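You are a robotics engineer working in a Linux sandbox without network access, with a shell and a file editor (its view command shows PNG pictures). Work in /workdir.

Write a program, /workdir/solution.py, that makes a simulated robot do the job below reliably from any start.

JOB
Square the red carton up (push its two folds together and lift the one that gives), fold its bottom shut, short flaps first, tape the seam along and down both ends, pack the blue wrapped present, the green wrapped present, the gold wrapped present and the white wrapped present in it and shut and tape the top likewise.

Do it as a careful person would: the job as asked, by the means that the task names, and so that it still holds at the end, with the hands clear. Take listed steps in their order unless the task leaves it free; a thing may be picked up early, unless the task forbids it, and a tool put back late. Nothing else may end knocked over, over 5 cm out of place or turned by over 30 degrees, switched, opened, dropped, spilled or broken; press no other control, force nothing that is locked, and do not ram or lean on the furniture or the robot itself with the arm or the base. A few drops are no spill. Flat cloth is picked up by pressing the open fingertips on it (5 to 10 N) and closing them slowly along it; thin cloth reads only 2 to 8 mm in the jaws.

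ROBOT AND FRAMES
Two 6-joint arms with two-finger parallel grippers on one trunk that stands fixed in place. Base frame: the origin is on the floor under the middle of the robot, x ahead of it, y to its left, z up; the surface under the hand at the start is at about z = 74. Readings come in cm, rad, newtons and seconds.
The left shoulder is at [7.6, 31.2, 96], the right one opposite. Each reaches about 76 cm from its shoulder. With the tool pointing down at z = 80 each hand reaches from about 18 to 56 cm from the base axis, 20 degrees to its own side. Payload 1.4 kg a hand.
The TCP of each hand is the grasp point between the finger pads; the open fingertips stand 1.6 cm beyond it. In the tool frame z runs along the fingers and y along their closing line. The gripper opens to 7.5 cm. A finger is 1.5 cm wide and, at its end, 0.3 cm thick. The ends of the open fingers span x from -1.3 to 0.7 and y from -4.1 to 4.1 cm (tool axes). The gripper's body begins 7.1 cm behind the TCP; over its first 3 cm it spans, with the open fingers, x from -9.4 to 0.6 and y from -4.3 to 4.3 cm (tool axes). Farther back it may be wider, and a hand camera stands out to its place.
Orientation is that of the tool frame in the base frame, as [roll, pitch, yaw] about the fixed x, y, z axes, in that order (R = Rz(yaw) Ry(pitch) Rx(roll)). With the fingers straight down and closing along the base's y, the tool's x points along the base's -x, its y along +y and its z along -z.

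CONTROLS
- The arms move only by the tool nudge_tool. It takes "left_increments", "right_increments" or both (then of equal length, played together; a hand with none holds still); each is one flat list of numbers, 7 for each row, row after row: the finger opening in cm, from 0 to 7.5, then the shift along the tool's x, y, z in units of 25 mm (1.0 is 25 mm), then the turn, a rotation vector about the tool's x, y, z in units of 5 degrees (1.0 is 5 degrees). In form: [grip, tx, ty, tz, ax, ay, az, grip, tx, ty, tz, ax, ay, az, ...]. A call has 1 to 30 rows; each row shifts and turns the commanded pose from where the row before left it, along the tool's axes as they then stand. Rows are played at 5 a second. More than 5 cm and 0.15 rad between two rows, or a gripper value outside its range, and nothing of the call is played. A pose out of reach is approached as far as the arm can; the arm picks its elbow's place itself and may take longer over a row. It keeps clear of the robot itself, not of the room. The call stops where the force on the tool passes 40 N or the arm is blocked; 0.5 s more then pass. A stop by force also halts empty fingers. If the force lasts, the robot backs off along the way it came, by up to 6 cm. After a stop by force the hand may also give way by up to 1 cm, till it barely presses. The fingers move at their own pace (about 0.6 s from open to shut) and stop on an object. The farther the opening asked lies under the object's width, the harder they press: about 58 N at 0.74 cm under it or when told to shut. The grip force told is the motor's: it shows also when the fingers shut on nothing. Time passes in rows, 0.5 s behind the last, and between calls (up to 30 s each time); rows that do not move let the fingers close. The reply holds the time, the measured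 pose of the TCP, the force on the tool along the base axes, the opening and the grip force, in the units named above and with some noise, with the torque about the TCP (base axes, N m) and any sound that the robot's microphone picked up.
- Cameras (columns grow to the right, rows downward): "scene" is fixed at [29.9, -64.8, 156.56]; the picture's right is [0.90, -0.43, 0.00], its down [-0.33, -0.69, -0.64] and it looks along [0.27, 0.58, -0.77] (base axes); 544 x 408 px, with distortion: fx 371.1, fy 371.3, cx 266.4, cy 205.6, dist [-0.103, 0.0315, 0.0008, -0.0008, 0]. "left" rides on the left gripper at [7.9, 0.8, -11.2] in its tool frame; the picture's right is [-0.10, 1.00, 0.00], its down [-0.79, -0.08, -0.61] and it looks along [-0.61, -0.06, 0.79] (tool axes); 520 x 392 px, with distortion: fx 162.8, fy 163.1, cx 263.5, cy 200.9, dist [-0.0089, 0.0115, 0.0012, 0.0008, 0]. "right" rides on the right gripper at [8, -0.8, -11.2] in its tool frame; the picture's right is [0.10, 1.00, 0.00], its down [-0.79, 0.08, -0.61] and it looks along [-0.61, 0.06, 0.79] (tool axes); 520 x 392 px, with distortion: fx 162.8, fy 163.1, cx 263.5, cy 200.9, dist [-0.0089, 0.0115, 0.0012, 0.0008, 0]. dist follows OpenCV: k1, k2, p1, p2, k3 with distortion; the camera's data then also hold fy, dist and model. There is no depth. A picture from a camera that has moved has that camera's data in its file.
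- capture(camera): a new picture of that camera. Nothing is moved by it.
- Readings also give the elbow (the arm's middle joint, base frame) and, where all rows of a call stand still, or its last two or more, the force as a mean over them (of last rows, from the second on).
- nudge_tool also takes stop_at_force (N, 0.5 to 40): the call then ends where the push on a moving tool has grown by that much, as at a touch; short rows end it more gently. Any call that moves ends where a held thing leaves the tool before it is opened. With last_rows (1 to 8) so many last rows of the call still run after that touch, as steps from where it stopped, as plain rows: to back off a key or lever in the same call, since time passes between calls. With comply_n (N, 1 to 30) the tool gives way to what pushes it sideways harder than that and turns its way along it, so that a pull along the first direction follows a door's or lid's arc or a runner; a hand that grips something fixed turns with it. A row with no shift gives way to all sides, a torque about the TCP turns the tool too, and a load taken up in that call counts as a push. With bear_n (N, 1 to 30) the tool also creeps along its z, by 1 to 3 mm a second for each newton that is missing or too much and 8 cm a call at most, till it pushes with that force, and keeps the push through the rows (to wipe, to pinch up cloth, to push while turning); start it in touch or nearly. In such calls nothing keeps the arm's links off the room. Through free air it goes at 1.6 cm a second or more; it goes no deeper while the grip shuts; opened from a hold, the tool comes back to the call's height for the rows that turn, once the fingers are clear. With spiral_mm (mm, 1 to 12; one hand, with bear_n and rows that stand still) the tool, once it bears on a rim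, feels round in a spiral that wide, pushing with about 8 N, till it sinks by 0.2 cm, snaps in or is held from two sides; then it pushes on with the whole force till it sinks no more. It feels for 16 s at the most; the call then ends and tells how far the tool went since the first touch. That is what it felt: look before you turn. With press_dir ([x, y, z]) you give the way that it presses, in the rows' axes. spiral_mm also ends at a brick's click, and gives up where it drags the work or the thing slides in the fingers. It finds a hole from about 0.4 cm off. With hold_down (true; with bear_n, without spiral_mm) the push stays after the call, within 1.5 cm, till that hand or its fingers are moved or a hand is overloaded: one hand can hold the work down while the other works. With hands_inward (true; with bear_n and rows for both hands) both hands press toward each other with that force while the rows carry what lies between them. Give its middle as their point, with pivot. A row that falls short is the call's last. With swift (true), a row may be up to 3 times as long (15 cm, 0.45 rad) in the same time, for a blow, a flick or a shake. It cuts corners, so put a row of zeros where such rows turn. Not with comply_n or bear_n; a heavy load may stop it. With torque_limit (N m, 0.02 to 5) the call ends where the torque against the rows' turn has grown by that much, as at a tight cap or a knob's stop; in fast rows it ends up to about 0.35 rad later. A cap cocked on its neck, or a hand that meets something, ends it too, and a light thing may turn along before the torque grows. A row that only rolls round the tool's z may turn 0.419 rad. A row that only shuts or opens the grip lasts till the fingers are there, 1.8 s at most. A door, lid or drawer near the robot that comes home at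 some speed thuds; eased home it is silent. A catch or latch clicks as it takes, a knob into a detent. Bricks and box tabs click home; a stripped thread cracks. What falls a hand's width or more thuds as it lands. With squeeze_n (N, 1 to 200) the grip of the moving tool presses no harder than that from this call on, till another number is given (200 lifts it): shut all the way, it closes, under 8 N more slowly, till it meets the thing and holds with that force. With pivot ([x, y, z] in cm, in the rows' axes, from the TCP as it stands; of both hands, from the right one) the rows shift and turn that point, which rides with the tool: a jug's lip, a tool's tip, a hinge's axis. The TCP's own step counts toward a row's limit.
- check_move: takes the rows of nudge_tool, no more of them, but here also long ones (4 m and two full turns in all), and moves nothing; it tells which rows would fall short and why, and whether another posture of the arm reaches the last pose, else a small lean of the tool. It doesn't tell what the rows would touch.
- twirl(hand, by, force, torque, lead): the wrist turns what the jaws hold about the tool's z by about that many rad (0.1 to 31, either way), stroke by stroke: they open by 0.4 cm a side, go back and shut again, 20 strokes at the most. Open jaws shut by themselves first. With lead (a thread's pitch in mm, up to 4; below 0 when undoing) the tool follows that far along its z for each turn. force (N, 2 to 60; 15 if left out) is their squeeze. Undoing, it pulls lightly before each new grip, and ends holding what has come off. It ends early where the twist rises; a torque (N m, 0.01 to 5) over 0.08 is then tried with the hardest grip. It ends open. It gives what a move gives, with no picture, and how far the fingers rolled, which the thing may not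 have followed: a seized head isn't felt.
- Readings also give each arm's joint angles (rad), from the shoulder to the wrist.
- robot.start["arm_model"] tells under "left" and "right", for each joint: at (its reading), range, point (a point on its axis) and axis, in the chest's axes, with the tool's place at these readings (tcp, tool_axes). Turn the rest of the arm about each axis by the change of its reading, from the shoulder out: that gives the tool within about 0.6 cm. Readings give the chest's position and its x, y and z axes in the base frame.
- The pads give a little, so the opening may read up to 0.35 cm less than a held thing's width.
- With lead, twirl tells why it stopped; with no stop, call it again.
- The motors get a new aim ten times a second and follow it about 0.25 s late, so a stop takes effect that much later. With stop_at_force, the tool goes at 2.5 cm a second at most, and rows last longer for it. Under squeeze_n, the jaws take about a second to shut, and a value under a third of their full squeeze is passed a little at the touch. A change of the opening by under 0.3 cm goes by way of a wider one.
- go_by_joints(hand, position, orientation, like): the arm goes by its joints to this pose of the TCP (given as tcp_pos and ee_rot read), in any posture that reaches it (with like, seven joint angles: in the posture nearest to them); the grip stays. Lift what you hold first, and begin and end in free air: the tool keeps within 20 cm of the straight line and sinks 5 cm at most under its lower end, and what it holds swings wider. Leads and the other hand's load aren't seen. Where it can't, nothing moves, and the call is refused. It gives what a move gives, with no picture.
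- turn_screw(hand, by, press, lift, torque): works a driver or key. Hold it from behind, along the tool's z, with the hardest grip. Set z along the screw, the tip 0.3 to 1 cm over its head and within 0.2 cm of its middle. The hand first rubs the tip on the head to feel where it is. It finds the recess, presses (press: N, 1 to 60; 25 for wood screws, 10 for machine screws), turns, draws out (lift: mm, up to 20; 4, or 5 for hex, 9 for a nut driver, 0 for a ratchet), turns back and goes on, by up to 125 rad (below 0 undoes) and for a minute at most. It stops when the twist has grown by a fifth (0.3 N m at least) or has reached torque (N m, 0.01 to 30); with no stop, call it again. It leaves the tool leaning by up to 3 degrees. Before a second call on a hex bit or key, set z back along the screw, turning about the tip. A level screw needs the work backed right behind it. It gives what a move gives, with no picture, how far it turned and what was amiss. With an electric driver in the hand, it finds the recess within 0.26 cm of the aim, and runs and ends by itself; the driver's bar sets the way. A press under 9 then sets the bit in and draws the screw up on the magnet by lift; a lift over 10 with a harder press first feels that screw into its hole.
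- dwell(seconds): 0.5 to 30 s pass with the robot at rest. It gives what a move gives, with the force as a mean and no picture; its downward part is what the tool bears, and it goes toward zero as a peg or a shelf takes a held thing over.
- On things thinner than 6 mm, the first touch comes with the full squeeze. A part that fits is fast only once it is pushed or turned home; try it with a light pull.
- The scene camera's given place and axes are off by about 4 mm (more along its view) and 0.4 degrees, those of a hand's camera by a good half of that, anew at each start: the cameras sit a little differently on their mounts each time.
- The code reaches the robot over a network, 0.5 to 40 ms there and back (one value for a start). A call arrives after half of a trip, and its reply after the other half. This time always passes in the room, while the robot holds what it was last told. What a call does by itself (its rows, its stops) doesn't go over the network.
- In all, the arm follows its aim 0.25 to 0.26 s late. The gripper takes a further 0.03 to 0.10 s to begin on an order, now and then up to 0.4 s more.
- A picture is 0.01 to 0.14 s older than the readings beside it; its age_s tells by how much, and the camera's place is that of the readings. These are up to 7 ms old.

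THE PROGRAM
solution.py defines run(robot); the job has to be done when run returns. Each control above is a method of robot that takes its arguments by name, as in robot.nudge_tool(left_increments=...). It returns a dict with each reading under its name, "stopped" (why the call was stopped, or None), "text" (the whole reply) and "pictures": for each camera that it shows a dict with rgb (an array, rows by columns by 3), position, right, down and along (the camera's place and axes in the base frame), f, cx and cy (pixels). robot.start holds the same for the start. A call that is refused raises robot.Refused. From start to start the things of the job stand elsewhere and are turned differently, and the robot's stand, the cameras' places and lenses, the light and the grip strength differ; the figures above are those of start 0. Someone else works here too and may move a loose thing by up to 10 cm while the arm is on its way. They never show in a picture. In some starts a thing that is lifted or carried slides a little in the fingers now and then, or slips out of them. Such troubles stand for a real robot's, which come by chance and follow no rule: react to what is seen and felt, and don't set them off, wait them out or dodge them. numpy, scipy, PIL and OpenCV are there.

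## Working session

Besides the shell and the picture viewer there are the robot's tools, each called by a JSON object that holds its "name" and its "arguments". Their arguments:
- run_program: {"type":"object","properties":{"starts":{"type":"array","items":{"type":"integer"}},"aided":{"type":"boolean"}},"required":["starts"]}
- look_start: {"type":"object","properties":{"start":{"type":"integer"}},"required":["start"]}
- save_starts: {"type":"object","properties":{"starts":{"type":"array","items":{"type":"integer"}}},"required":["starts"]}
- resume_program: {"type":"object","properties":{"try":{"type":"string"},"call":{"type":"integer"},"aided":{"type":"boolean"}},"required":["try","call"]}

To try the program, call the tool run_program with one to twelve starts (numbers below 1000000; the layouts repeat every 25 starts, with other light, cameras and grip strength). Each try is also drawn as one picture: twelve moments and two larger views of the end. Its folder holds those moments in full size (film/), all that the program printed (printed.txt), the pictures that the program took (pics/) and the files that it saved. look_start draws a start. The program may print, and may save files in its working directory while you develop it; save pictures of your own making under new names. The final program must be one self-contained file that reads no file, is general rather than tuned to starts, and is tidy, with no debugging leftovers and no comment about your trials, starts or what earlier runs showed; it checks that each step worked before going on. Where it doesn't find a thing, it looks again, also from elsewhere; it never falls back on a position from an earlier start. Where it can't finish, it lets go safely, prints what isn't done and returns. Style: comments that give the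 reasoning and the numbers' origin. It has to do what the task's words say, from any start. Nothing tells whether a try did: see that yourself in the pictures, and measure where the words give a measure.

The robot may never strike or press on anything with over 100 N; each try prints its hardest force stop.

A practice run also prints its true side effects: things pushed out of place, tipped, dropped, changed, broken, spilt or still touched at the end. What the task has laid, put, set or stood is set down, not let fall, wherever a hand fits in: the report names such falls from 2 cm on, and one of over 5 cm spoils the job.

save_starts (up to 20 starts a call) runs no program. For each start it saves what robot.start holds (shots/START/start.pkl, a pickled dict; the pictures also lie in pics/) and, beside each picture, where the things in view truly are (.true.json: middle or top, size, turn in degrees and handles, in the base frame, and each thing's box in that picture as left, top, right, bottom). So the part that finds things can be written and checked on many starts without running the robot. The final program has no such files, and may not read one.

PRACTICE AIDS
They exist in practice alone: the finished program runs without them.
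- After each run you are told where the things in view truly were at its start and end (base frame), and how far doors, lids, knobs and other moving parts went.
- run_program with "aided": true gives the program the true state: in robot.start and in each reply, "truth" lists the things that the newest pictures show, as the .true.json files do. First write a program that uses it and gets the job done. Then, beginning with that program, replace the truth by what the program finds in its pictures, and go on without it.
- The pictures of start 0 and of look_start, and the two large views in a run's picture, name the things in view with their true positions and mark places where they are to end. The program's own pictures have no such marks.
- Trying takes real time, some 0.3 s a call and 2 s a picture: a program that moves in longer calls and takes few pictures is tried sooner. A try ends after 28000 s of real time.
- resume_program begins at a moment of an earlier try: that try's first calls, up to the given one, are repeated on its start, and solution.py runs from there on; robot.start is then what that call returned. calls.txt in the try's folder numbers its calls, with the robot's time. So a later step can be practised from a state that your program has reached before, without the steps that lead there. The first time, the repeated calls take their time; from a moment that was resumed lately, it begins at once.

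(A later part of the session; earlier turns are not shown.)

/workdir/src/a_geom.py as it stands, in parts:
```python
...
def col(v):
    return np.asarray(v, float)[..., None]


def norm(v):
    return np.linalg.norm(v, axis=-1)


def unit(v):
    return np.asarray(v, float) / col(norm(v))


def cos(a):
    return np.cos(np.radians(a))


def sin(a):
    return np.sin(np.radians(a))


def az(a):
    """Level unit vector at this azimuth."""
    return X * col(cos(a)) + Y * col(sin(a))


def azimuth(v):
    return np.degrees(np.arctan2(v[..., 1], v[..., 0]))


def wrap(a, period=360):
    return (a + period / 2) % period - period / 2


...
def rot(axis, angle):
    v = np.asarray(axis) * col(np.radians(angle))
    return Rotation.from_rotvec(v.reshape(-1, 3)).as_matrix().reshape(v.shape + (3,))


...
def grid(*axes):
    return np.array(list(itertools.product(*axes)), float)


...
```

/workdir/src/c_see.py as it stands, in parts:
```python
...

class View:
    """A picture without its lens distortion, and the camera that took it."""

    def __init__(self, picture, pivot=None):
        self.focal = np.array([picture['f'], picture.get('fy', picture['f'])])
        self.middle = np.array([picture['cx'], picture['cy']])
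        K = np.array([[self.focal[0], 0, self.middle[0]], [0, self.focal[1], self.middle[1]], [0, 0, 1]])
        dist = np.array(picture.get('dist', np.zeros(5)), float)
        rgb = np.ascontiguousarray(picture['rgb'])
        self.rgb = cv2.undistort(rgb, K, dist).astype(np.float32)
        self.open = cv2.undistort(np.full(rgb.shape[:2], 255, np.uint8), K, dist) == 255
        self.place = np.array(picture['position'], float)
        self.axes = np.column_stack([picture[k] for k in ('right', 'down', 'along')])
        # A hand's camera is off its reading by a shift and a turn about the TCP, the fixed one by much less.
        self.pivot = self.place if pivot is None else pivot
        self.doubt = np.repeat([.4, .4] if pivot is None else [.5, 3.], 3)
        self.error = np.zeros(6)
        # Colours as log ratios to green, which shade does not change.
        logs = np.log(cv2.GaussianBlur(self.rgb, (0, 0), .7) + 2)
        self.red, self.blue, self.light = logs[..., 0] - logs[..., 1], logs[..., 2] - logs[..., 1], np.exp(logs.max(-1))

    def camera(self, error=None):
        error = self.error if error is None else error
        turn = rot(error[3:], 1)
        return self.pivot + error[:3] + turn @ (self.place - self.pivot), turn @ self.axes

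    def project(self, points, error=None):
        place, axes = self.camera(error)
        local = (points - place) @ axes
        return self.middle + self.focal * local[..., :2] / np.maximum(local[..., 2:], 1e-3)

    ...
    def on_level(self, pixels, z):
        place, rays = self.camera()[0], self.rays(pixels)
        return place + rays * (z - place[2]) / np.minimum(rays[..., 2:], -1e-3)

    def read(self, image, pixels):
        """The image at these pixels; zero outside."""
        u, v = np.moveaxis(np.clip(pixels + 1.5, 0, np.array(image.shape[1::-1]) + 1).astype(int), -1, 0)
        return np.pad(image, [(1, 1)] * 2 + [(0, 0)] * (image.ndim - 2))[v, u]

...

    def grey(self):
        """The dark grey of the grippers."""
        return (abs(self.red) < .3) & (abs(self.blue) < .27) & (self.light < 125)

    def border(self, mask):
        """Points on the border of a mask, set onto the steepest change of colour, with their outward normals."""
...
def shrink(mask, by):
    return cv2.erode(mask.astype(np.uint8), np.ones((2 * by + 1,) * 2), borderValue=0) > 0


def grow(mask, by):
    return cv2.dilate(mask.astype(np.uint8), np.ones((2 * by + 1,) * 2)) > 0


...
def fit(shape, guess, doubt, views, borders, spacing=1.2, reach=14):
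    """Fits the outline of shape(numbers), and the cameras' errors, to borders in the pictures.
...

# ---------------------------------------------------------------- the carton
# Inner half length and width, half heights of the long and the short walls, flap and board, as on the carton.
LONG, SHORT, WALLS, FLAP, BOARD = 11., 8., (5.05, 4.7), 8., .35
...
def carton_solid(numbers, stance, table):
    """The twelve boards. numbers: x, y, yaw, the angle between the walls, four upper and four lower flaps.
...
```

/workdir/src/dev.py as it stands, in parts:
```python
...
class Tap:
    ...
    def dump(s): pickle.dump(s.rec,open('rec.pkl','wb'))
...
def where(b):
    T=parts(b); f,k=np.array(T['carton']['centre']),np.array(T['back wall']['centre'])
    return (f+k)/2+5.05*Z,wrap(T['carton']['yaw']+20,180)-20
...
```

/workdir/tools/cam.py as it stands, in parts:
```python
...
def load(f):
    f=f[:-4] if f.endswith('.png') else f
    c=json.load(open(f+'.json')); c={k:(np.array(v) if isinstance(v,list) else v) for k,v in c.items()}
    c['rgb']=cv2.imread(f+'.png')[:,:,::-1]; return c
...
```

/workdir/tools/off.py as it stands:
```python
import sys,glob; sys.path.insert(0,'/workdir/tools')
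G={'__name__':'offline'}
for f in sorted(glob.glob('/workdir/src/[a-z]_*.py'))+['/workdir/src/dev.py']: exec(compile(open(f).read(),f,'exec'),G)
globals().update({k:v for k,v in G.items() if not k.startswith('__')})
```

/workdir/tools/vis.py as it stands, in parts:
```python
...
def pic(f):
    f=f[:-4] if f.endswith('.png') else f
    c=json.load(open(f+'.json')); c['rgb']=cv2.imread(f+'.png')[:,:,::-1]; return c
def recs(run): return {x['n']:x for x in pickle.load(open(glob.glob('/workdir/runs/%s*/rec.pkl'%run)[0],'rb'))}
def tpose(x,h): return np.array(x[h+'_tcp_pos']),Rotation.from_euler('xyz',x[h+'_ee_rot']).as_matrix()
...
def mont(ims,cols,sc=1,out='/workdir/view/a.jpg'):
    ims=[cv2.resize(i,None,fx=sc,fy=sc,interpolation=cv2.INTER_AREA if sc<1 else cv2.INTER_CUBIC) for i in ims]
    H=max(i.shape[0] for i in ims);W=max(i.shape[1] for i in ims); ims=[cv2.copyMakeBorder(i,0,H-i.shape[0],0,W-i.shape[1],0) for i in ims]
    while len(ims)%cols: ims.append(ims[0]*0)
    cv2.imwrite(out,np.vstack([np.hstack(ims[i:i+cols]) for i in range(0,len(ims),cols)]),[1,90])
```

```bash
cd /workdir; cat > /tmp/t5.py <<'E'
import sys; sys.path.insert(0,'/workdir/tools')
from vis import *; import time
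ims=[]; rng=np.random.default_rng(0); ERR={}
def redmask(v):
    m=grow(shrink(v.red>.8,1),1); n,lab,st,_=cv2.connectedComponentsWithStats(m.astype(np.uint8)); a=st[:,4]; a[0]=0
    return (a>.12*a.max())[lab]
for k in range(100,112):
    run='043_start%d'%k; R=recs(run); T={t['name']:t for x in R.values() for t in x['truth']}
    t=T['red carton left wall']; e=unit((np.array(T['red carton back wall']['centre'])-t['centre'])*[1,1,0]); C=np.array(t['centre'])+11*e
    V=[]
    for n,h in ((2,'scene'),(3,'left'),(4,'right'),(6,'left'),(7,'right')):
        v=View(pic('/workdir/runs/%s/pics/%03d_%s'%(run,n,h)),None if h=='scene' else tpose(R[n],h)[0]); v.open&=~grow(v.grey(),1); V.append(v)
    t0=time.time(); B=[v.border(redmask(v)) for v in V]; sh=lambda n:carton_solid(n,rot(X,90),74)
    P=V[2].on_level(np.argwhere(redmask(V[2]))[:,::-1],75); (cx,cy),(w,h),a=cv2.minAreaRect(P[:,:2].astype(np.float32)); a+=90*(h>w)
    g=[cx,cy,a+180*round((azimuth(e)-a)/180),2]+[0]*8
    n,s=fit(sh,g,[5,5,20,0]+[0]*8,V,B,reach=25)
    print(k,'guess',np.array(g[:3])-[*C[:2],azimuth(e)],'fit',n[:3]-[*C[:2],azimuth(e)],s[:,0]/s[:,1],'%.1fs'%(time.time()-t0),'|',V[1].error[3:],V[3].error[3:],V[2].error[3:],V[4].error[3:])
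    ERR[k]=[v.error for v in V]
    G=np.moveaxis(np.mgrid[95:12:-.3,48:-85:-.3],0,-1); P=np.concatenate([G,74+0*G[...,:1]],-1)
    L=[v.read(v.rgb,v.project(P)) for v in V[1:3]]; O_=[v.read(v.open,v.project(P)) for v in V[1:3]]
    use=np.where(G[...,1]>-12,O_[0],~O_[1]); ims.append(np.where(use[...,None],L[0],L[1]).astype(np.uint8)[:,:,::-1])
pickle.dump(ERR,open('/tmp/ERR.pkl','wb')); mont(ims,4)
E
python3 /tmp/t5.py
```

```text
100 guess [-0.35 -1.25 -1.27] fit [ 0.01 -0.01  0.08] [0.86 0.89 0.9  0.93 0.95] 0.5s | [-2.06 -2.5   2.82] [-2.09 -2.01  2.98] [ 0.48 -0.59  2.6 ] [ 0.31 -1.06  2.33]
101 guess [-0.09 -0.16 -4.48] fit [0.16 0.39 0.1 ] [0.65 0.89 0.86 0.92 0.87] 0.5s | [-1.46 -1.76 -1.5 ] [-1.25 -1.62 -1.22] [-1.4   0.4   3.95] [-0.27  0.68  4.17]
102 guess [-0.9   0.77 -0.44] fit [ 0.06 -0.6   0.16] [0.91 0.92 0.95 0.9  0.93] 0.7s | [ 2.41  2.47 -2.81] [ 2.97  1.97 -2.44] [-1.88 -1.27  0.1 ] [-1.6   0.61 -0.02]
103 guess [-1.75  0.22  1.38] fit [ 0.19 -0.9  -0.03] [0.84 0.89 0.87 0.84 0.9 ] 0.6s | [ 5.76  3.01 -1.91] [ 6.38  2.16 -1.64] [-0.49 -2.07 -1.57] [-0.94 -1.92 -1.91]
104 guess [ 2.7  -0.3  -1.57] fit [ 0.15 -0.56 -0.55] [0.94 0.92 0.94 0.93 0.93] 0.7s | [-0.   -0.45  3.59] [ 0.02 -0.1   3.72] [-0.77  2.63  1.68] [1.48 2.25 1.94]
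105 guess [-1.35  0.07 -0.52] fit [ 0.11 -0.05 -0.69] [0.7  0.84 0.9  0.87 0.94] 0.6s | [-1.14 -0.92 -0.83] [-0.88 -0.8  -0.52] [ 0.09 -1.16 -0.54] [-0.28 -1.28 -0.11]
106 guess [ 0.47 -0.79  1.82] fit [-0.18 -0.31  0.08] [0.94 0.9  0.92 0.89 0.89] 0.5s | [3.52 2.97 0.07] [ 4.22  2.77 -0.01] [ 1.05  0.89 -0.2 ] [ 1.99 -0.11 -0.44]
107 guess [-0.49  1.52 -0.04] fit [ 0.15 -0.65 -0.28] [0.2  0.94 0.91 0.94 0.94] 0.5s | [ 2.75  3.84 -1.07] [ 3.16  3.47 -0.89] [-2.89 -1.58  0.92] [-3.52  0.39  0.34]
108 guess [-1.27 -1.1  -1.92] fit [ 0.38 -0.34 -0.04] [0.95 0.85 0.94 0.91 0.97] 0.5s | [ 1.6   2.36 -0.57] [ 2.4   2.2  -0.39] [ 0.1  -2.02  1.81] [-0.31 -1.54  1.86]
109 guess [ 2.66 -0.85  4.74] fit [-0.08  0.22 -0.53] [0.83 0.93 0.92 0.96 0.82] 0.5s | [-5.13 -4.48  0.74] [-5.4  -3.65  0.95] [ 2.15  3.9  -1.84] [ 4.99  2.62 -1.22]
110 guess [-2.96 -0.6  -0.93] fit [-0.15  0.15 -0.24] [0.92 0.89 0.95 0.92 0.93] 0.5s | [-0.2  -1.03  2.07] [ 0.05 -0.91  2.28] [ 0.29 -3.3   1.08] [-1.37 -2.08  0.69]
111 guess [ 2.56 -2.55  3.56] fit [-0.03 -0.79  0.84] [0.44 0.92 0.92 0.89 0.91] 0.6s | [3.62 1.83 1.85] [3.93 1.3  2.05] [ 2.77  3.28 -1.22] [ 5.29  0.25 -1.24]
```

View /workdir/view/a.jpg

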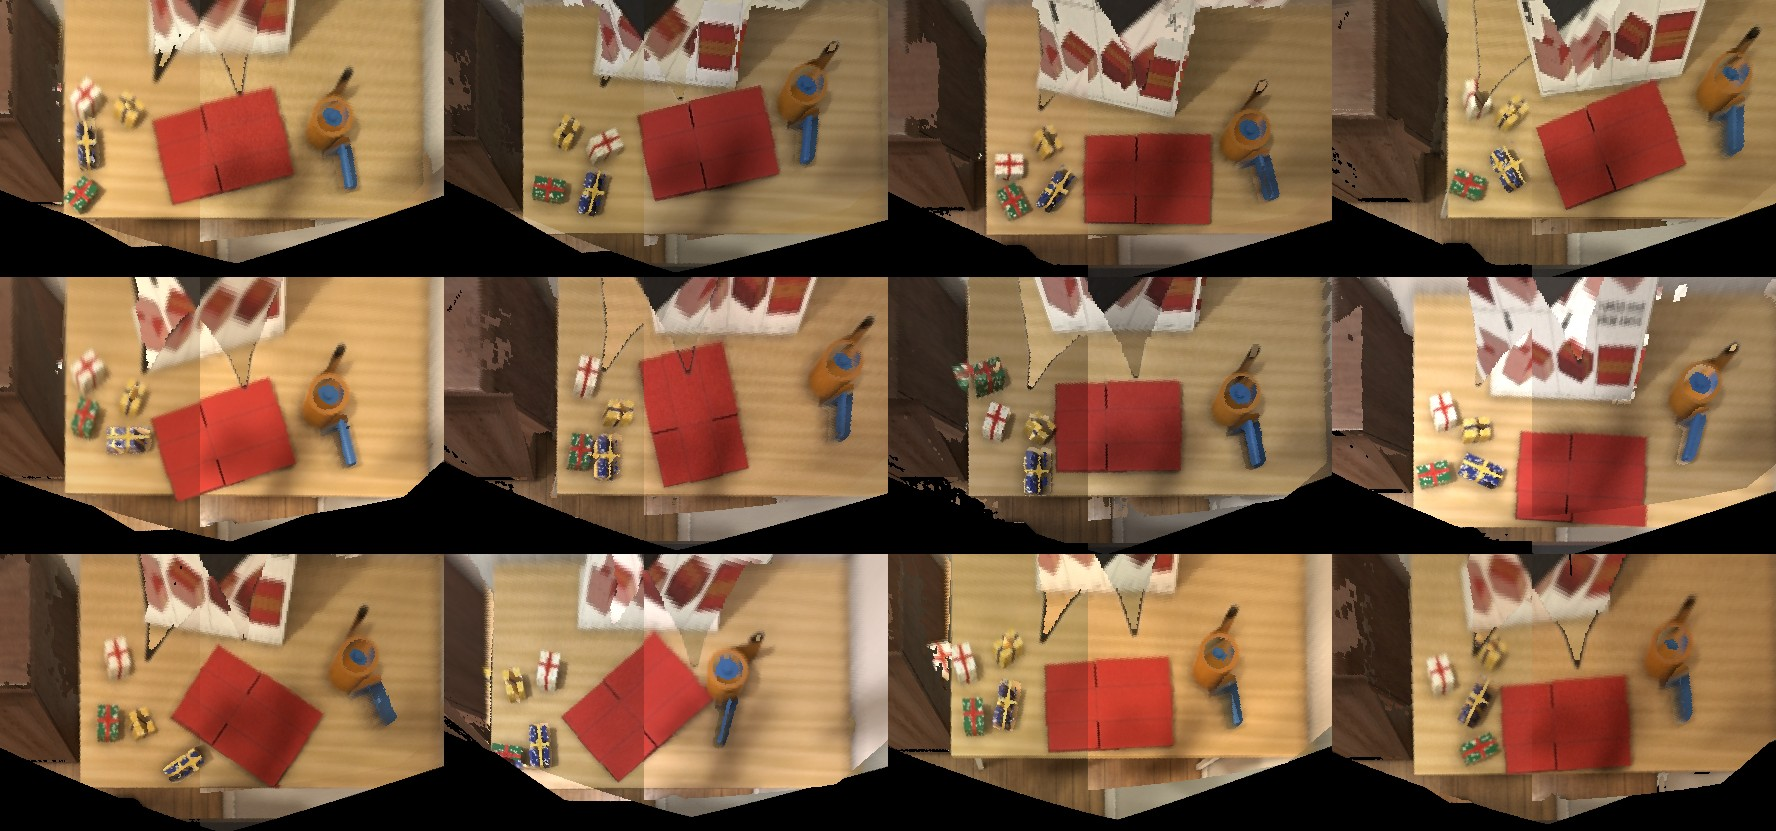

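```bash
cd /workdir; cat > /tmp/t6.py <<'E'
import sys; sys.path.insert(0,'/workdir/tools')
from vis import *
exec(open('/tmp/t5.py').read().split('for k in')[0].split('ERR={}')[1])
ERR=pickle.load(open('/tmp/ERR.pkl','rb')); D=[]
for k in range(100,112):
    run='043_start%d'%k; R=recs(run); T={t['name']:t for x in R.values() for t in x['truth']}
    t=T['red carton left wall']; e=unit((np.array(T['red carton back wall']['centre'])-t['centre'])*[1,1,0]); C=np.array(t['centre'])+11*e
    for i,(n,h) in enumerate(((3,'left'),(4,'right'),(6,'left'),(7,'right'))):
        p,Rt=tpose(R[n],h); v=View(pic('/workdir/runs/%s/pics/%03d_%s'%(run,n,h)),p); v.open&=~grow(v.grey(),1); v.error=ERR[k][i+1]; v.doubt*=5
        fit(lambda n:carton_solid(n,rot(X,90),74),[C[0],C[1],azimuth(e),2]+[0]*8,[0]*12,[v],[v.border(redmask(v))],reach=5)
        D.append((i,Rt.T@v.error[:3],Rt.T@v.error[3:]))
for i in range(4):
    S=np.array([d[1] for d in D if d[0]==i]); W=np.array([d[2] for d in D if d[0]==i])
    A=np.vstack([np.c_[np.array([np.cross(np.radians(w),ax) for ax in np.eye(3)]).T,np.eye(3)] for w in W]); x=np.linalg.lstsq(A,S.ravel(),rcond=None)[0]
    print(i,'rot rms',W.std(0),'shift mean',S.mean(0),'sd',S.std(0),'lever',x[:3],'resid',(S.ravel()-A@x).reshape(-1,3).std(0))
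E
python3 /tmp/t6.py
```

```text
0 rot rms [1.48 3.17 2.27] shift mean [0.27 0.29 0.05] sd [0.26 0.84 0.57] lever [-1.9  -0.91  7.52] resid [0.35 0.71 0.48]
1 rot rms [1.33 2.07 2.  ] shift mean [ 0.15 -0.17  0.18] sd [0.29 0.4  0.34] lever [ 2.42 -3.36  0.48] resid [0.26 0.38 0.34]
2 rot rms [1.32 3.18 2.21] shift mean [0.41 0.38 0.13] sd [0.41 0.8  0.56] lever [-1.24 -3.5   8.25] resid [0.31 0.68 0.45]
3 rot rms [1.82 1.72 2.13] shift mean [0.2  0.13 0.23] sd [0.19 0.48 0.28] lever [ 3.23 -2.66  3.73] resid [0.19 0.37 0.31]
```

```bash
cd /workdir; cat > /tmp/t7.py <<'E'
import sys; sys.path.insert(0,'/workdir/tools')
from vis import *
ERR=pickle.load(open('/tmp/ERR.pkl','rb')); ims=[]; S={}
for k in range(100,112):
    run='043_start%d'%k; R=recs(run); T={t['name']+str(t.get('size',[''])[0]):t for x in R.values() for t in x['truth']}; V=[]
    for i,(n,h) in enumerate(((3,'left'),(4,'right'),(6,'left'),(7,'right'))):
        v=View(pic('/workdir/runs/%s/pics/%03d_%s'%(run,n,h)),tpose(R[n],h)[0]); v.error=ERR[k][i+1]; V.append(v)
    def samp(name,v,t,pts,o='centre'):
        c=np.array(t[o]).ravel(); P=np.array([c[0],c[1],74])+np.array(pts,float)@rot(Z,t['yaw']).T; uv=v.project(P)
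        S.setdefault(name,[]).append(np.median(np.c_[v.read(v.red,uv),v.read(v.blue,uv),v.read(v.light,uv)],0))
    g=T['blue tape gun30.7']; v=V[3]; H=np.array(g['handles'][0]); s=14
    G=np.moveaxis(np.mgrid[-8:10:1/s,-9:28:1/s],0,-1); P=H+2.9*Z+G[...,1:]*az(g['yaw'])+G[...,:1]*az(g['yaw']+90)
    uv=v.project(P).astype(np.float32); im=cv2.remap(v.rgb,uv[...,0],uv[...,1],cv2.INTER_CUBIC).clip(0,255).astype(np.uint8)[:,:,::-1].copy()
    for a in range(-8,28,2):
        for b in range(-8,10,2): cv2.circle(im,((a+9)*s,(b+8)*s),2 if a==0 or b==0 else 1,(0,255,0),-1)
    if k in(100,101,102,105,107,109): ims.append(im[::-1])
    samp('handle',v,g,[(u,0,4) for u in range(-4,5)],'handles'); samp('hub',v,g,[(12.4+1.5*cos(a),2.45+1.5*sin(a),5.8) for a in range(0,360,30)],'handles'); samp('roll',v,g,[(12.4+4.7*cos(a),2.45+4.7*sin(a),5.3) for a in range(0,360,30)],'handles')
    samp('table',v,g,[(u,-9,0) for u in range(-4,20,2)],'handles')
    for nm,L in (('blue',11.5),('green',8.5),('gold',7.0),('white',7.5)):
        t=T['wrapped present%s'%L]; a,b,h=t['size']
        samp(nm,V[0],t,[(sx*x*a,sy*y*b,h) for sx in(1,-1) for sy in(1,-1) for x in(.2,.27,.35) for y in(.22,.3)]); samp(nm+'_rib',V[0],t,[(x*a,0,h) for x in np.linspace(-.4,.4,7)]+[(0,y*b,h) for y in (-.35,-.2,.2,.35)])
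for k,v in S.items(): v=np.array(v); print(k,'red',np.sort(v[:,0])[[0,1,6,-2,-1]],'blue',np.sort(v[:,1])[[0,1,6,-2,-1]],'light',np.sort(v[:,2])[[0,6,-1]].round())
mont(ims,3)
E
python3 /tmp/t7.py
```

```text
handle red [-0.45 -0.43 -0.33 -0.27 -0.23] blue [0.24 0.25 0.32 0.37 0.41] light [ 99. 117. 151.]
hub red [-0.52 -0.48 -0.39 -0.31 -0.3 ] blue [0.24 0.26 0.36 0.42 0.43] light [ 87.  96. 121.]
roll red [0.35 0.4  0.45 0.49 0.54] blue [-0.89 -0.87 -0.78 -0.64 -0.55] light [111. 129. 155.]
table red [0.19 0.19 0.25 0.28 0.3 ] blue [-0.54 -0.51 -0.44 -0.37 -0.36] light [130. 159. 204.]
blue red [-0.05 -0.02  0.05  0.07  0.11] blue [-0.11  0.01  0.27  0.4   0.45] light [ 82. 113. 165.]
blue_rib red [0.1  0.1  0.17 0.21 0.24] blue [-0.76 -0.65 -0.54 -0.37 -0.12] light [151. 213. 236.]
green red [-0.48 -0.39 -0.21 -0.12 -0.07] blue [-0.44 -0.44 -0.37 -0.31 -0.24] light [ 93. 125. 142.]
green_rib red [0.38 0.39 0.91 1.03 1.04] blue [-0.42 -0.32 -0.25 -0.15 -0.07] light [122. 182. 232.]
gold red [0.09 0.14 0.19 0.24 0.26] blue [-0.72 -0.67 -0.58 -0.5  -0.5 ] light [164. 212. 254.]
gold_rib red [0.12 0.14 0.18 0.22 0.24] blue [-0.37 -0.34 -0.24  0.    0.13] light [ 73. 117. 168.]
white red [0.01 0.05 0.08 0.12 0.13] blue [-0.2  -0.18 -0.15 -0.1  -0.04] light [196. 240. 257.]
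white_rib red [0.14 0.32 0.49 0.65 0.77] blue [-0.26 -0.24 -0.19 -0.16 -0.08] light [142. 194. 253.]
```

View /workdir/view/a.jpg

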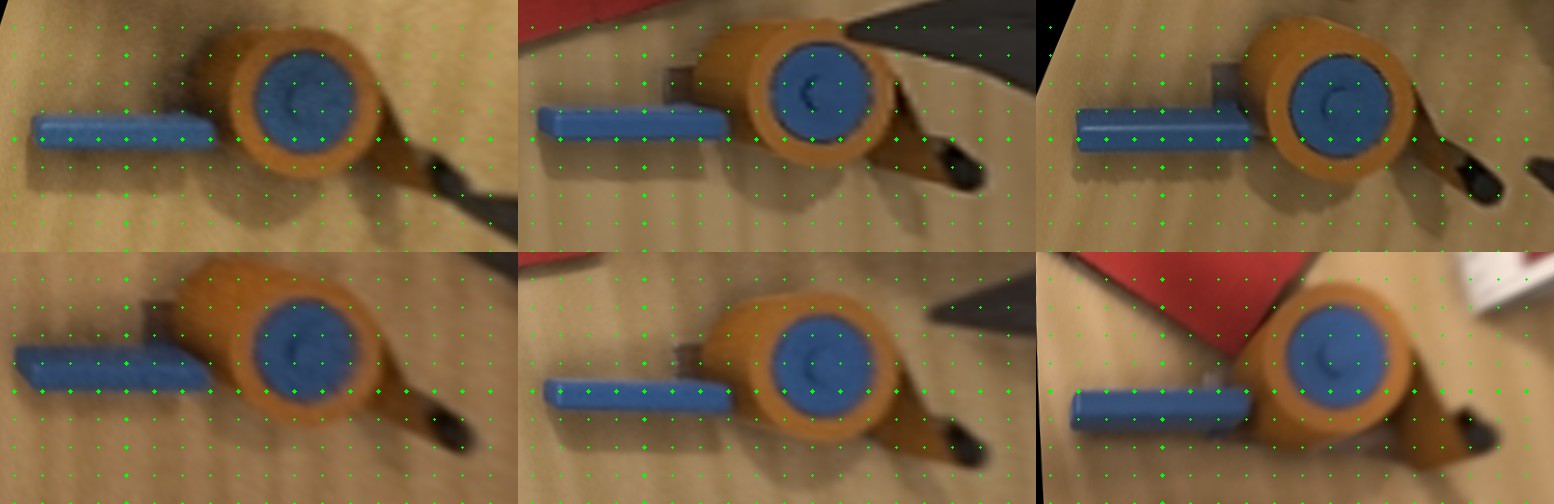

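```bash
cd /workdir; python3 - <<'E'
s=open('src/c_see.py').read()
s=s.replace('''        self.red, self.blue, self.light = logs[..., 0] - logs[..., 1], logs[..., 2] - logs[..., 1], np.exp(logs.max(-1))
''','''        self.red, self.blue, self.light = logs[..., 0] - logs[..., 1], logs[..., 2] - logs[..., 1], np.exp(logs.max(-1))
        # The bright wood of the table is the reference against colour cast and exposure.
        colour = np.stack([self.red, self.blue, .3 * logs.max(-1)], -1)
        wood = colour[self.open & (abs(self.red - .25) < .15) & (abs(self.blue + .45) < .15) & (self.light > 100)]
        self.tint = colour - (np.median(wood, 0) if len(wood) > 2000 else [.25, -.45, 1.52])
''')
s=s.replace('''    def grey(self):
        """The dark grey of the grippers."""
        return (abs(self.red) < .3) & (abs(self.blue) < .27) & (self.light < 125)
''','''    def likeness(self, name):
        """From 1 at this colour down to -1 well away from it; 0 where the view is not open."""
        *colour, radius = COLOURS[name]
        return np.clip(2 - 2 * norm(self.tint - colour) / radius, -1, 1) * self.open

    def carton_mask(self):
        """Red, without ribbons and the small pictures on the leaflet."""
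        _, labels, stats, _ = cv2.connectedComponentsWithStats(grow(shrink(self.red > .8, 1), 1).astype(np.uint8))
        areas = np.r_[0, stats[1:, cv2.CC_STAT_AREA]]
        return (areas > .12 * areas.max())[labels]
''')
s=s.replace('''class View:
''','''# Tints against the table (see View), and how far from each a pixel still counts for it.
COLOURS = dict(table=(0, 0, -.03, .2), red=(.85, .2, 0, .55), blue=(-.25, .85, -.15, .6), green=(-.7, .1, -.1, .5),
               gold=(-.05, -.28, .06, .27), white=(-.17, .3, .1, .25), steel=(-.6, .8, -.1, .45), orange=(.22, -.4, -.05, .32))


class View:
''',1)
s=s.replace('''# ---------------------------------------------------------------- the carton
''','''def patch(middle, first, second, colour, spacing=.7):
    """Marks (place, normal, colour, area) on a rectangle with these half sides; it faces first x second."""
    counts = [int(2 * norm(side) / spacing) + 1 for side in (first, second)]
    spots = grid(*[(2 * np.arange(n) + 1) / n - 1 for n in counts]) @ [first, second] + middle
    facing = np.cross(first, second)
    return [(*spot, *unit(facing), list(COLOURS).index(colour), 4 * norm(facing) / len(spots)) for spot in spots]


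def locate(view, marks, poses, table):
    """The pose (x, y, yaw) on the table, near one of those given, at which coloured marks suit a picture best."""
    marks = np.random.default_rng(0).permutation(np.array(marks))
    used, colour = np.unique(marks[:, 6].astype(int), return_inverse=True)
    sharp = np.stack([view.likeness(list(COLOURS)[k]) for k in used], -1).astype(np.float32)
    place = view.camera()[0]

    def scores(poses, likeness, some=slice(None)):
        turns = np.swapaxes(rot(Z, poses[:, 2]), 1, 2)
        points = marks[some, :3] @ turns + np.c_[poses[:, :2], np.full(len(poses), table)][:, None]
        # A mark counts by the area that it shows to the camera.
        shown = np.maximum(((marks[some, 3:6] @ turns) * unit(place - points)).sum(-1), 0) * marks[some, 7]
        found = np.take_along_axis(view.read(likeness, view.project(points)), colour[some][None, :, None], -1)[..., 0]
        return (shown * found).sum(-1) / (shown.sum(-1) + 1e-9)

    soft = cv2.GaussianBlur(sharp, (0, 0), 1.2).reshape(sharp.shape)
    poses = poses[np.argsort(-scores(poses, soft, slice(48)))[:600]]
    for step, keep in ((.5, 12), (.3, 6), (.15, 3), (.08, 1)):
        best = poses[np.argsort(-scores(poses, soft))[:keep]]
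        poses = (best[:, None] + step * grid(*[(-1, 0, 1)] * 2, (-10, -5, 0, 5, 10))).reshape(-1, 3)
    final = scores(poses, sharp)
    return poses[final.argmax()], final.max()


def table_edge(view, inner, outwards, table):
    """How far the table goes on from a row of points on it: to the first straight change of colour."""
    ways = np.arange(0, 45, .25)
    pixels = view.project((inner + col(ways)[:, None] * outwards) * [1, 1, 0] + table * Z)
    tints, known = view.read(view.tint, pixels), view.read(view.open, pixels)
    change = (norm(tints[6:] - tints[:-6]) * known[6:] * known[:-6])
    change = np.percentile(change, 35, axis=1)
    first = np.argmax(change > .1)
    return ways[3 + first + np.argmax(change[first:first + 8])] if change[first] > .1 else None


# ---------------------------------------------------------------- the things
# Size, wrapping and ribbon, in the order in which the job names them.
PRESENTS = dict(blue=((11.5, 5.2, 3.8), 'gold'), green=((8.5, 5.5, 4), 'red'),
                gold=((7, 5, 3.4), 'blue'), white=((7.5, 5.4, 4), 'red'))
RIBBON = .9
LEAFLET = np.array([19.3, 42, 26.5])     # it stands like a tent, with its ridge over the middle
# The gun from the middle of its handle: x towards the roller, y towards the roll, z across.
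ROLL, ROLLER, GUN_HALF = np.array([12.4, 2.45, 0]), np.array([23.4, -3.3, 0]), 2.9
HANDLE, HUB = np.array([6, 1.05, 1.0]), 3.65


def present_marks(name):
    size, ribbon = PRESENTS[name]
    a, b, c = np.diag(size) / 2
    marks = []
    # The ribbon crosses on the top and runs down the middle of each side. It is thin, so it counts double.
    for middle, u, v in ((2 * c, a, b), (c + a, b, c), (c - a, -b, c), (c + b, -a, c), (c - b, a, c)):
        du, dv = unit(u) * RIBBON / 2, unit(v) * RIBBON / 2 * (v is b)
        marks += 2 * (patch(middle, du, v, ribbon, 1) + (patch(middle, u, dv, ribbon, 1) if v is b else []))
        for i, j in grid((-1, 1), (-1, 1)):
            marks += patch(middle + i * (u + du) / 2 + j * (v + dv) / 2, (u - du) / 2, (v - dv) / 2, name, .9)
    return marks


def gun_marks():
    top = 2 * GUN_HALF * Z
    return (patch(Z * (GUN_HALF + HANDLE[2]) + X, X * HANDLE[0], Y * HANDLE[1], 'steel', 1) * 2
            + patch(ROLL + top, 2.6 * X, 2.6 * Y, 'steel', 1)
            + [m for a in range(0, 360, 20) for m in patch(ROLL + top + 4.6 * az(a), .6 * X, .6 * Y, 'orange', 2)])


def leaflet_marks():
    """The white margin along its lower edge, and table before and beside that."""
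    up, half = unit(LEAFLET * [.5, 0, 1]), LEAFLET[1] / 2 * Y
    return (patch(.7 * up, .6 * up, half, 'white', 1) * 2 + patch(-.9 * X, .8 * X, half, 'table', 1)
            + [m for s in (1, -1) for m in patch(s * (half + 1.5 * Y) + .5 * X, .5 * X, 1.5 * Y, 'table', 1) * 4])


# ---------------------------------------------------------------- the carton
''')
open('src/c_see.py','w').write(s)
E
cat >> tools/vis.py <<'E'
def hand_mask(v,p,R,gap):
    """own gripper"""
    v.open&=~grow((abs(v.red)<.3)&(abs(v.blue)<.27)&(v.light<125)&(np.arange(v.red.shape[0])[:,None]>165),1)
E
cat > /tmp/t8.py <<'E'
import sys; sys.path.insert(0,'/workdir/tools')
from vis import *; import time
ERR=pickle.load(open('/tmp/ERR.pkl','rb'))
for k in range(100,112):
    run='043_start%d'%k; R=recs(run); T={t['name']+str(t.get('size',[''])[0]):t for x in R.values() for t in x['truth']}; V=[]; t0=time.time()
    for i,(n,h) in enumerate(((3,'left'),(4,'right'),(6,'left'),(7,'right'))):
        v=View(pic('/workdir/runs/%s/pics/%03d_%s'%(run,n,h)),tpose(R[n],h)[0]); v.error=ERR[k][i+1]; hand_mask(v,0,0,0); V.append(v)
    out=[]
    def rep(nm,res,c,yaw,per): out.append(nm+' '+' '.join('[%.1f %.0f s%.2f]'%(norm(p[:2]-c[:2]),wrap(p[2]-yaw,per),s) for p,s in res))
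    for nm in PRESENTS:
        t=T['wrapped present%s'%float(PRESENTS[nm][0][0])]
        rep(nm,[locate(v,present_marks(nm),grid(np.arange(22,72,1),np.arange(-15,35,1),range(0,180,20)),74) for v in (V[0],V[2])],t['centre'],t['yaw'],180)
    g=T['blue tape gun30.7']; rep('gun',[locate(v,gun_marks(),grid(np.arange(28,66,1.5),np.arange(-78,-25,1.5),range(-60,61,8)),74) for v in (V[1],V[3])],g['handles'][0],g['yaw'],360)
    L=[locate(v,leaflet_marks(),grid(np.arange(52,92,1),np.arange(-50,5,3),range(-36,37,3)),74) for v in V[:2]]; l=T.get('carton leaflet42.0')
    c=np.array(T['red carton left wall']['centre'])
    print(k,' '.join(out),'\n    leaf',*['%s %.2f'%x for x in L],(np.array(l['centre'])-9.65*az(l['yaw']+90),l['yaw']+90) if l else '','front',[ (lambda d:d and 42-d)(table_edge(v,np.array([(42,y,0) for y in range(-55,15,2)]),-X,74)) for v in V[:2]],'left',[table_edge(v,np.array([(x,0,0) for x in range(36,76,1)]),Y,74) for v in (V[0],V[2])],'%.1fs'%(time.time()-t0))
E
python3 /tmp/t8.py
```

```text
100 blue [0.2 0 s0.52] [0.1 0 s0.64] green [0.2 0 s0.52] [9.9 -69 s0.00] gold [0.3 -3 s0.19] [0.1 2 s0.34] white [37.8 80 s0.00] [33.2 71 s0.00] gun [0.8 -0 s0.99] [0.4 0 s0.99] 
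    leaf [ 79.12 -17.42   0.4 ] 0.77 [ 78.92 -17.23   0.65] 0.75  front [np.float64(29.5), np.float64(30.0)] left [np.float64(19.5), np.float64(22.75)] 4.5s
101 blue [0.4 -0 s0.66] [0.4 -0 s0.49] green [0.4 -0 s0.60] [1.3 82 s0.02] gold [0.4 1 s0.35] [0.4 1 s0.62] white [0.5 2 s0.42] [0.5 0 s0.63] gun [1.2 -0 s0.89] [0.8 -0 s0.90] 
    leaf [ 70.62 -17.72  -4.9 ] 0.82 [ 70.77 -17.13  -4.85] 0.78  front [np.float64(25.0), None] left [np.float64(24.5), np.float64(24.5)] 4.1s
102 blue [0.7 -0 s0.62] [0.7 -1 s0.63] green [0.6 0 s0.56] [0.8 2 s0.28] gold [0.4 2 s0.27] [0.5 0 s0.56] white [0.5 0 s0.64] [0.5 -1 s0.82] gun [0.5 -0 s0.99] [0.4 1 s1.00] 
    leaf [ 64.22 -16.93 -12.3 ] 0.84 [ 64.22 -16.55 -12.4 ] 0.99 (array([ 64.2 , -16.13,  87.3 ]), -13.0) front [np.float64(24.5), None] left [np.float64(18.75), np.float64(18.75)] 3.1s
103 blue [1.2 -0 s0.50] [1.1 -1 s0.71] green [1.1 0 s0.52] [0.8 -0 s0.69] gold [0.8 -2 s0.28] [1.1 1 s0.31] white [24.3 -8 s0.24] [1.1 1 s0.53] gun [0.4 2 s0.79] [0.1 -1 s0.90] 
    leaf [ 69.42 -35.27   7.75] 0.84 [ 69.42 -35.95   9.75] 0.83  front [np.float64(29.75), np.float64(29.75)] left [np.float64(13.75), np.float64(13.5)] 4.1s
104 blue [0.7 -0 s0.45] [0.6 -0 s0.71] green [28.6 10 s0.00] [24.2 68 s0.00] gold [0.7 -5 s0.25] [0.7 1 s0.46] white [32.7 -63 s0.17] [0.7 -0 s0.30] gun [0.5 -1 s0.94] [0.3 0 s1.00] 
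    leaf [ 72.42 -16.77  16.1 ] 0.93 [ 72.   -16.43  15.9 ] 0.73  front [np.float64(29.5), np.float64(29.75)] left [np.float64(28.75), np.float64(28.5)] 4.2s
105 blue [0.2 -1 s0.62] [0.2 -0 s0.68] green [0.4 1 s0.50] [0.2 -0 s0.71] gold [0.2 -1 s0.30] [0.0 -1 s0.54] white [0.2 0 s0.55] [0.2 0 s0.75] gun [1.4 -1 s0.83] [0.5 -1 s0.91] 
    leaf [ 78.07 -37.28  -0.1 ] 0.93 [ 77.92 -36.03  -0.4 ] 0.76  front [np.float64(29.5), np.float64(29.5)] left [np.float64(1.0), np.float64(14.0)] 4.2s
106 blue [0.5 -0 s0.73] [0.5 0 s0.67] green [43.5 28 s0.00] [0.2 1 s0.42] gold [0.4 2 s0.50] [0.4 -0 s0.76] white [0.2 2 s0.77] [0.1 -1 s0.72] gun [0.7 1 s0.93] [0.2 -0 s1.00] 
    leaf [ 79.92 -26.42   4.5 ] 0.51 [ 78.5  -22.12   0.  ] 0.71  front [np.float64(36.75), np.float64(37.5)] left [np.float64(24.25), np.float64(24.5)] 4.1s
107 blue [0.7 -0 s0.70] [0.8 0 s0.73] green [0.6 -2 s0.60] [0.8 2 s0.09] gold [0.8 -1 s0.39] [0.7 0 s0.71] white [0.8 -1 s0.53] [0.7 -1 s0.83] gun [0.5 -1 s0.91] [0.7 0 s0.97] 
    leaf [ 65.23 -50.87  43.65] 0.99 [ 58.58 -19.93  -2.1 ] 0.97 (array([ 58.36, -19.66,  87.3 ]), -2.0) front [np.float64(20.5), None] left [np.float64(23.75), np.float64(0.75)] 3.2s
108 blue [0.5 -0 s0.72] [0.5 -0 s0.63] green [0.4 -1 s0.52] [0.4 0 s0.65] gold [0.5 -1 s0.44] [0.5 -0 s0.72] white [0.7 -0 s0.43] [0.8 0 s0.71] gun [0.8 -0 s0.92] [0.4 1 s0.97] 
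    leaf [ 71.07 -16.5   -8.85] 0.74 [ 71.12 -15.03  -8.85] 0.92  front [np.float64(24.75), None] left [np.float64(24.25), np.float64(24.5)] 3.3s
109 blue [0.5 -1 s0.82] [8.3 25 s0.00] green [0.3 -1 s0.45] [10.9 68 s0.00] gold [0.6 -2 s0.50] [0.6 -1 s0.62] white [0.6 1 s0.60] [0.5 1 s0.67] gun [0.1 -0 s0.88] [0.2 2 s0.99] 
    leaf [ 72.5  -12.97  -0.5 ] 0.90 [ 72.27 -13.05  -1.6 ] 0.73  front [np.float64(25.0), np.float64(25.25)] left [np.float64(33.75), None] 3.3s
110 blue [0.1 -1 s0.59] [0.2 -0 s0.75] green [0.2 0 s0.59] [0.3 0 s0.42] gold [0.3 -2 s0.22] [0.3 3 s0.24] white [0.1 -0 s0.59] [0.2 1 s0.64] gun [1.5 -1 s0.89] [0.5 -0 s0.95] 
    leaf [ 83.42 -20.53   4.7 ] 0.61 [ 83.57 -16.42  -0.9 ] 0.77  front [np.float64(34.0), np.float64(34.0)] left [np.float64(0.75), np.float64(0.75)] 3.2s
111 blue [36.8 -54 s0.00] [0.8 1 s0.66] green [0.9 1 s0.48] [1.1 0 s0.70] gold [0.5 2 s0.15] [0.3 3 s0.25] white [0.5 -1 s0.44] [0.6 0 s0.72] gun [0.1 -0 s0.68] [0.7 1 s0.78] 
    leaf [ 74.42 -13.27   6.9 ] 0.78 [ 74.05 -13.2    6.6 ] 0.66  front [np.float64(30.0), np.float64(30.0)] left [np.float64(24.25), np.float64(3.0)] 3.5s
```

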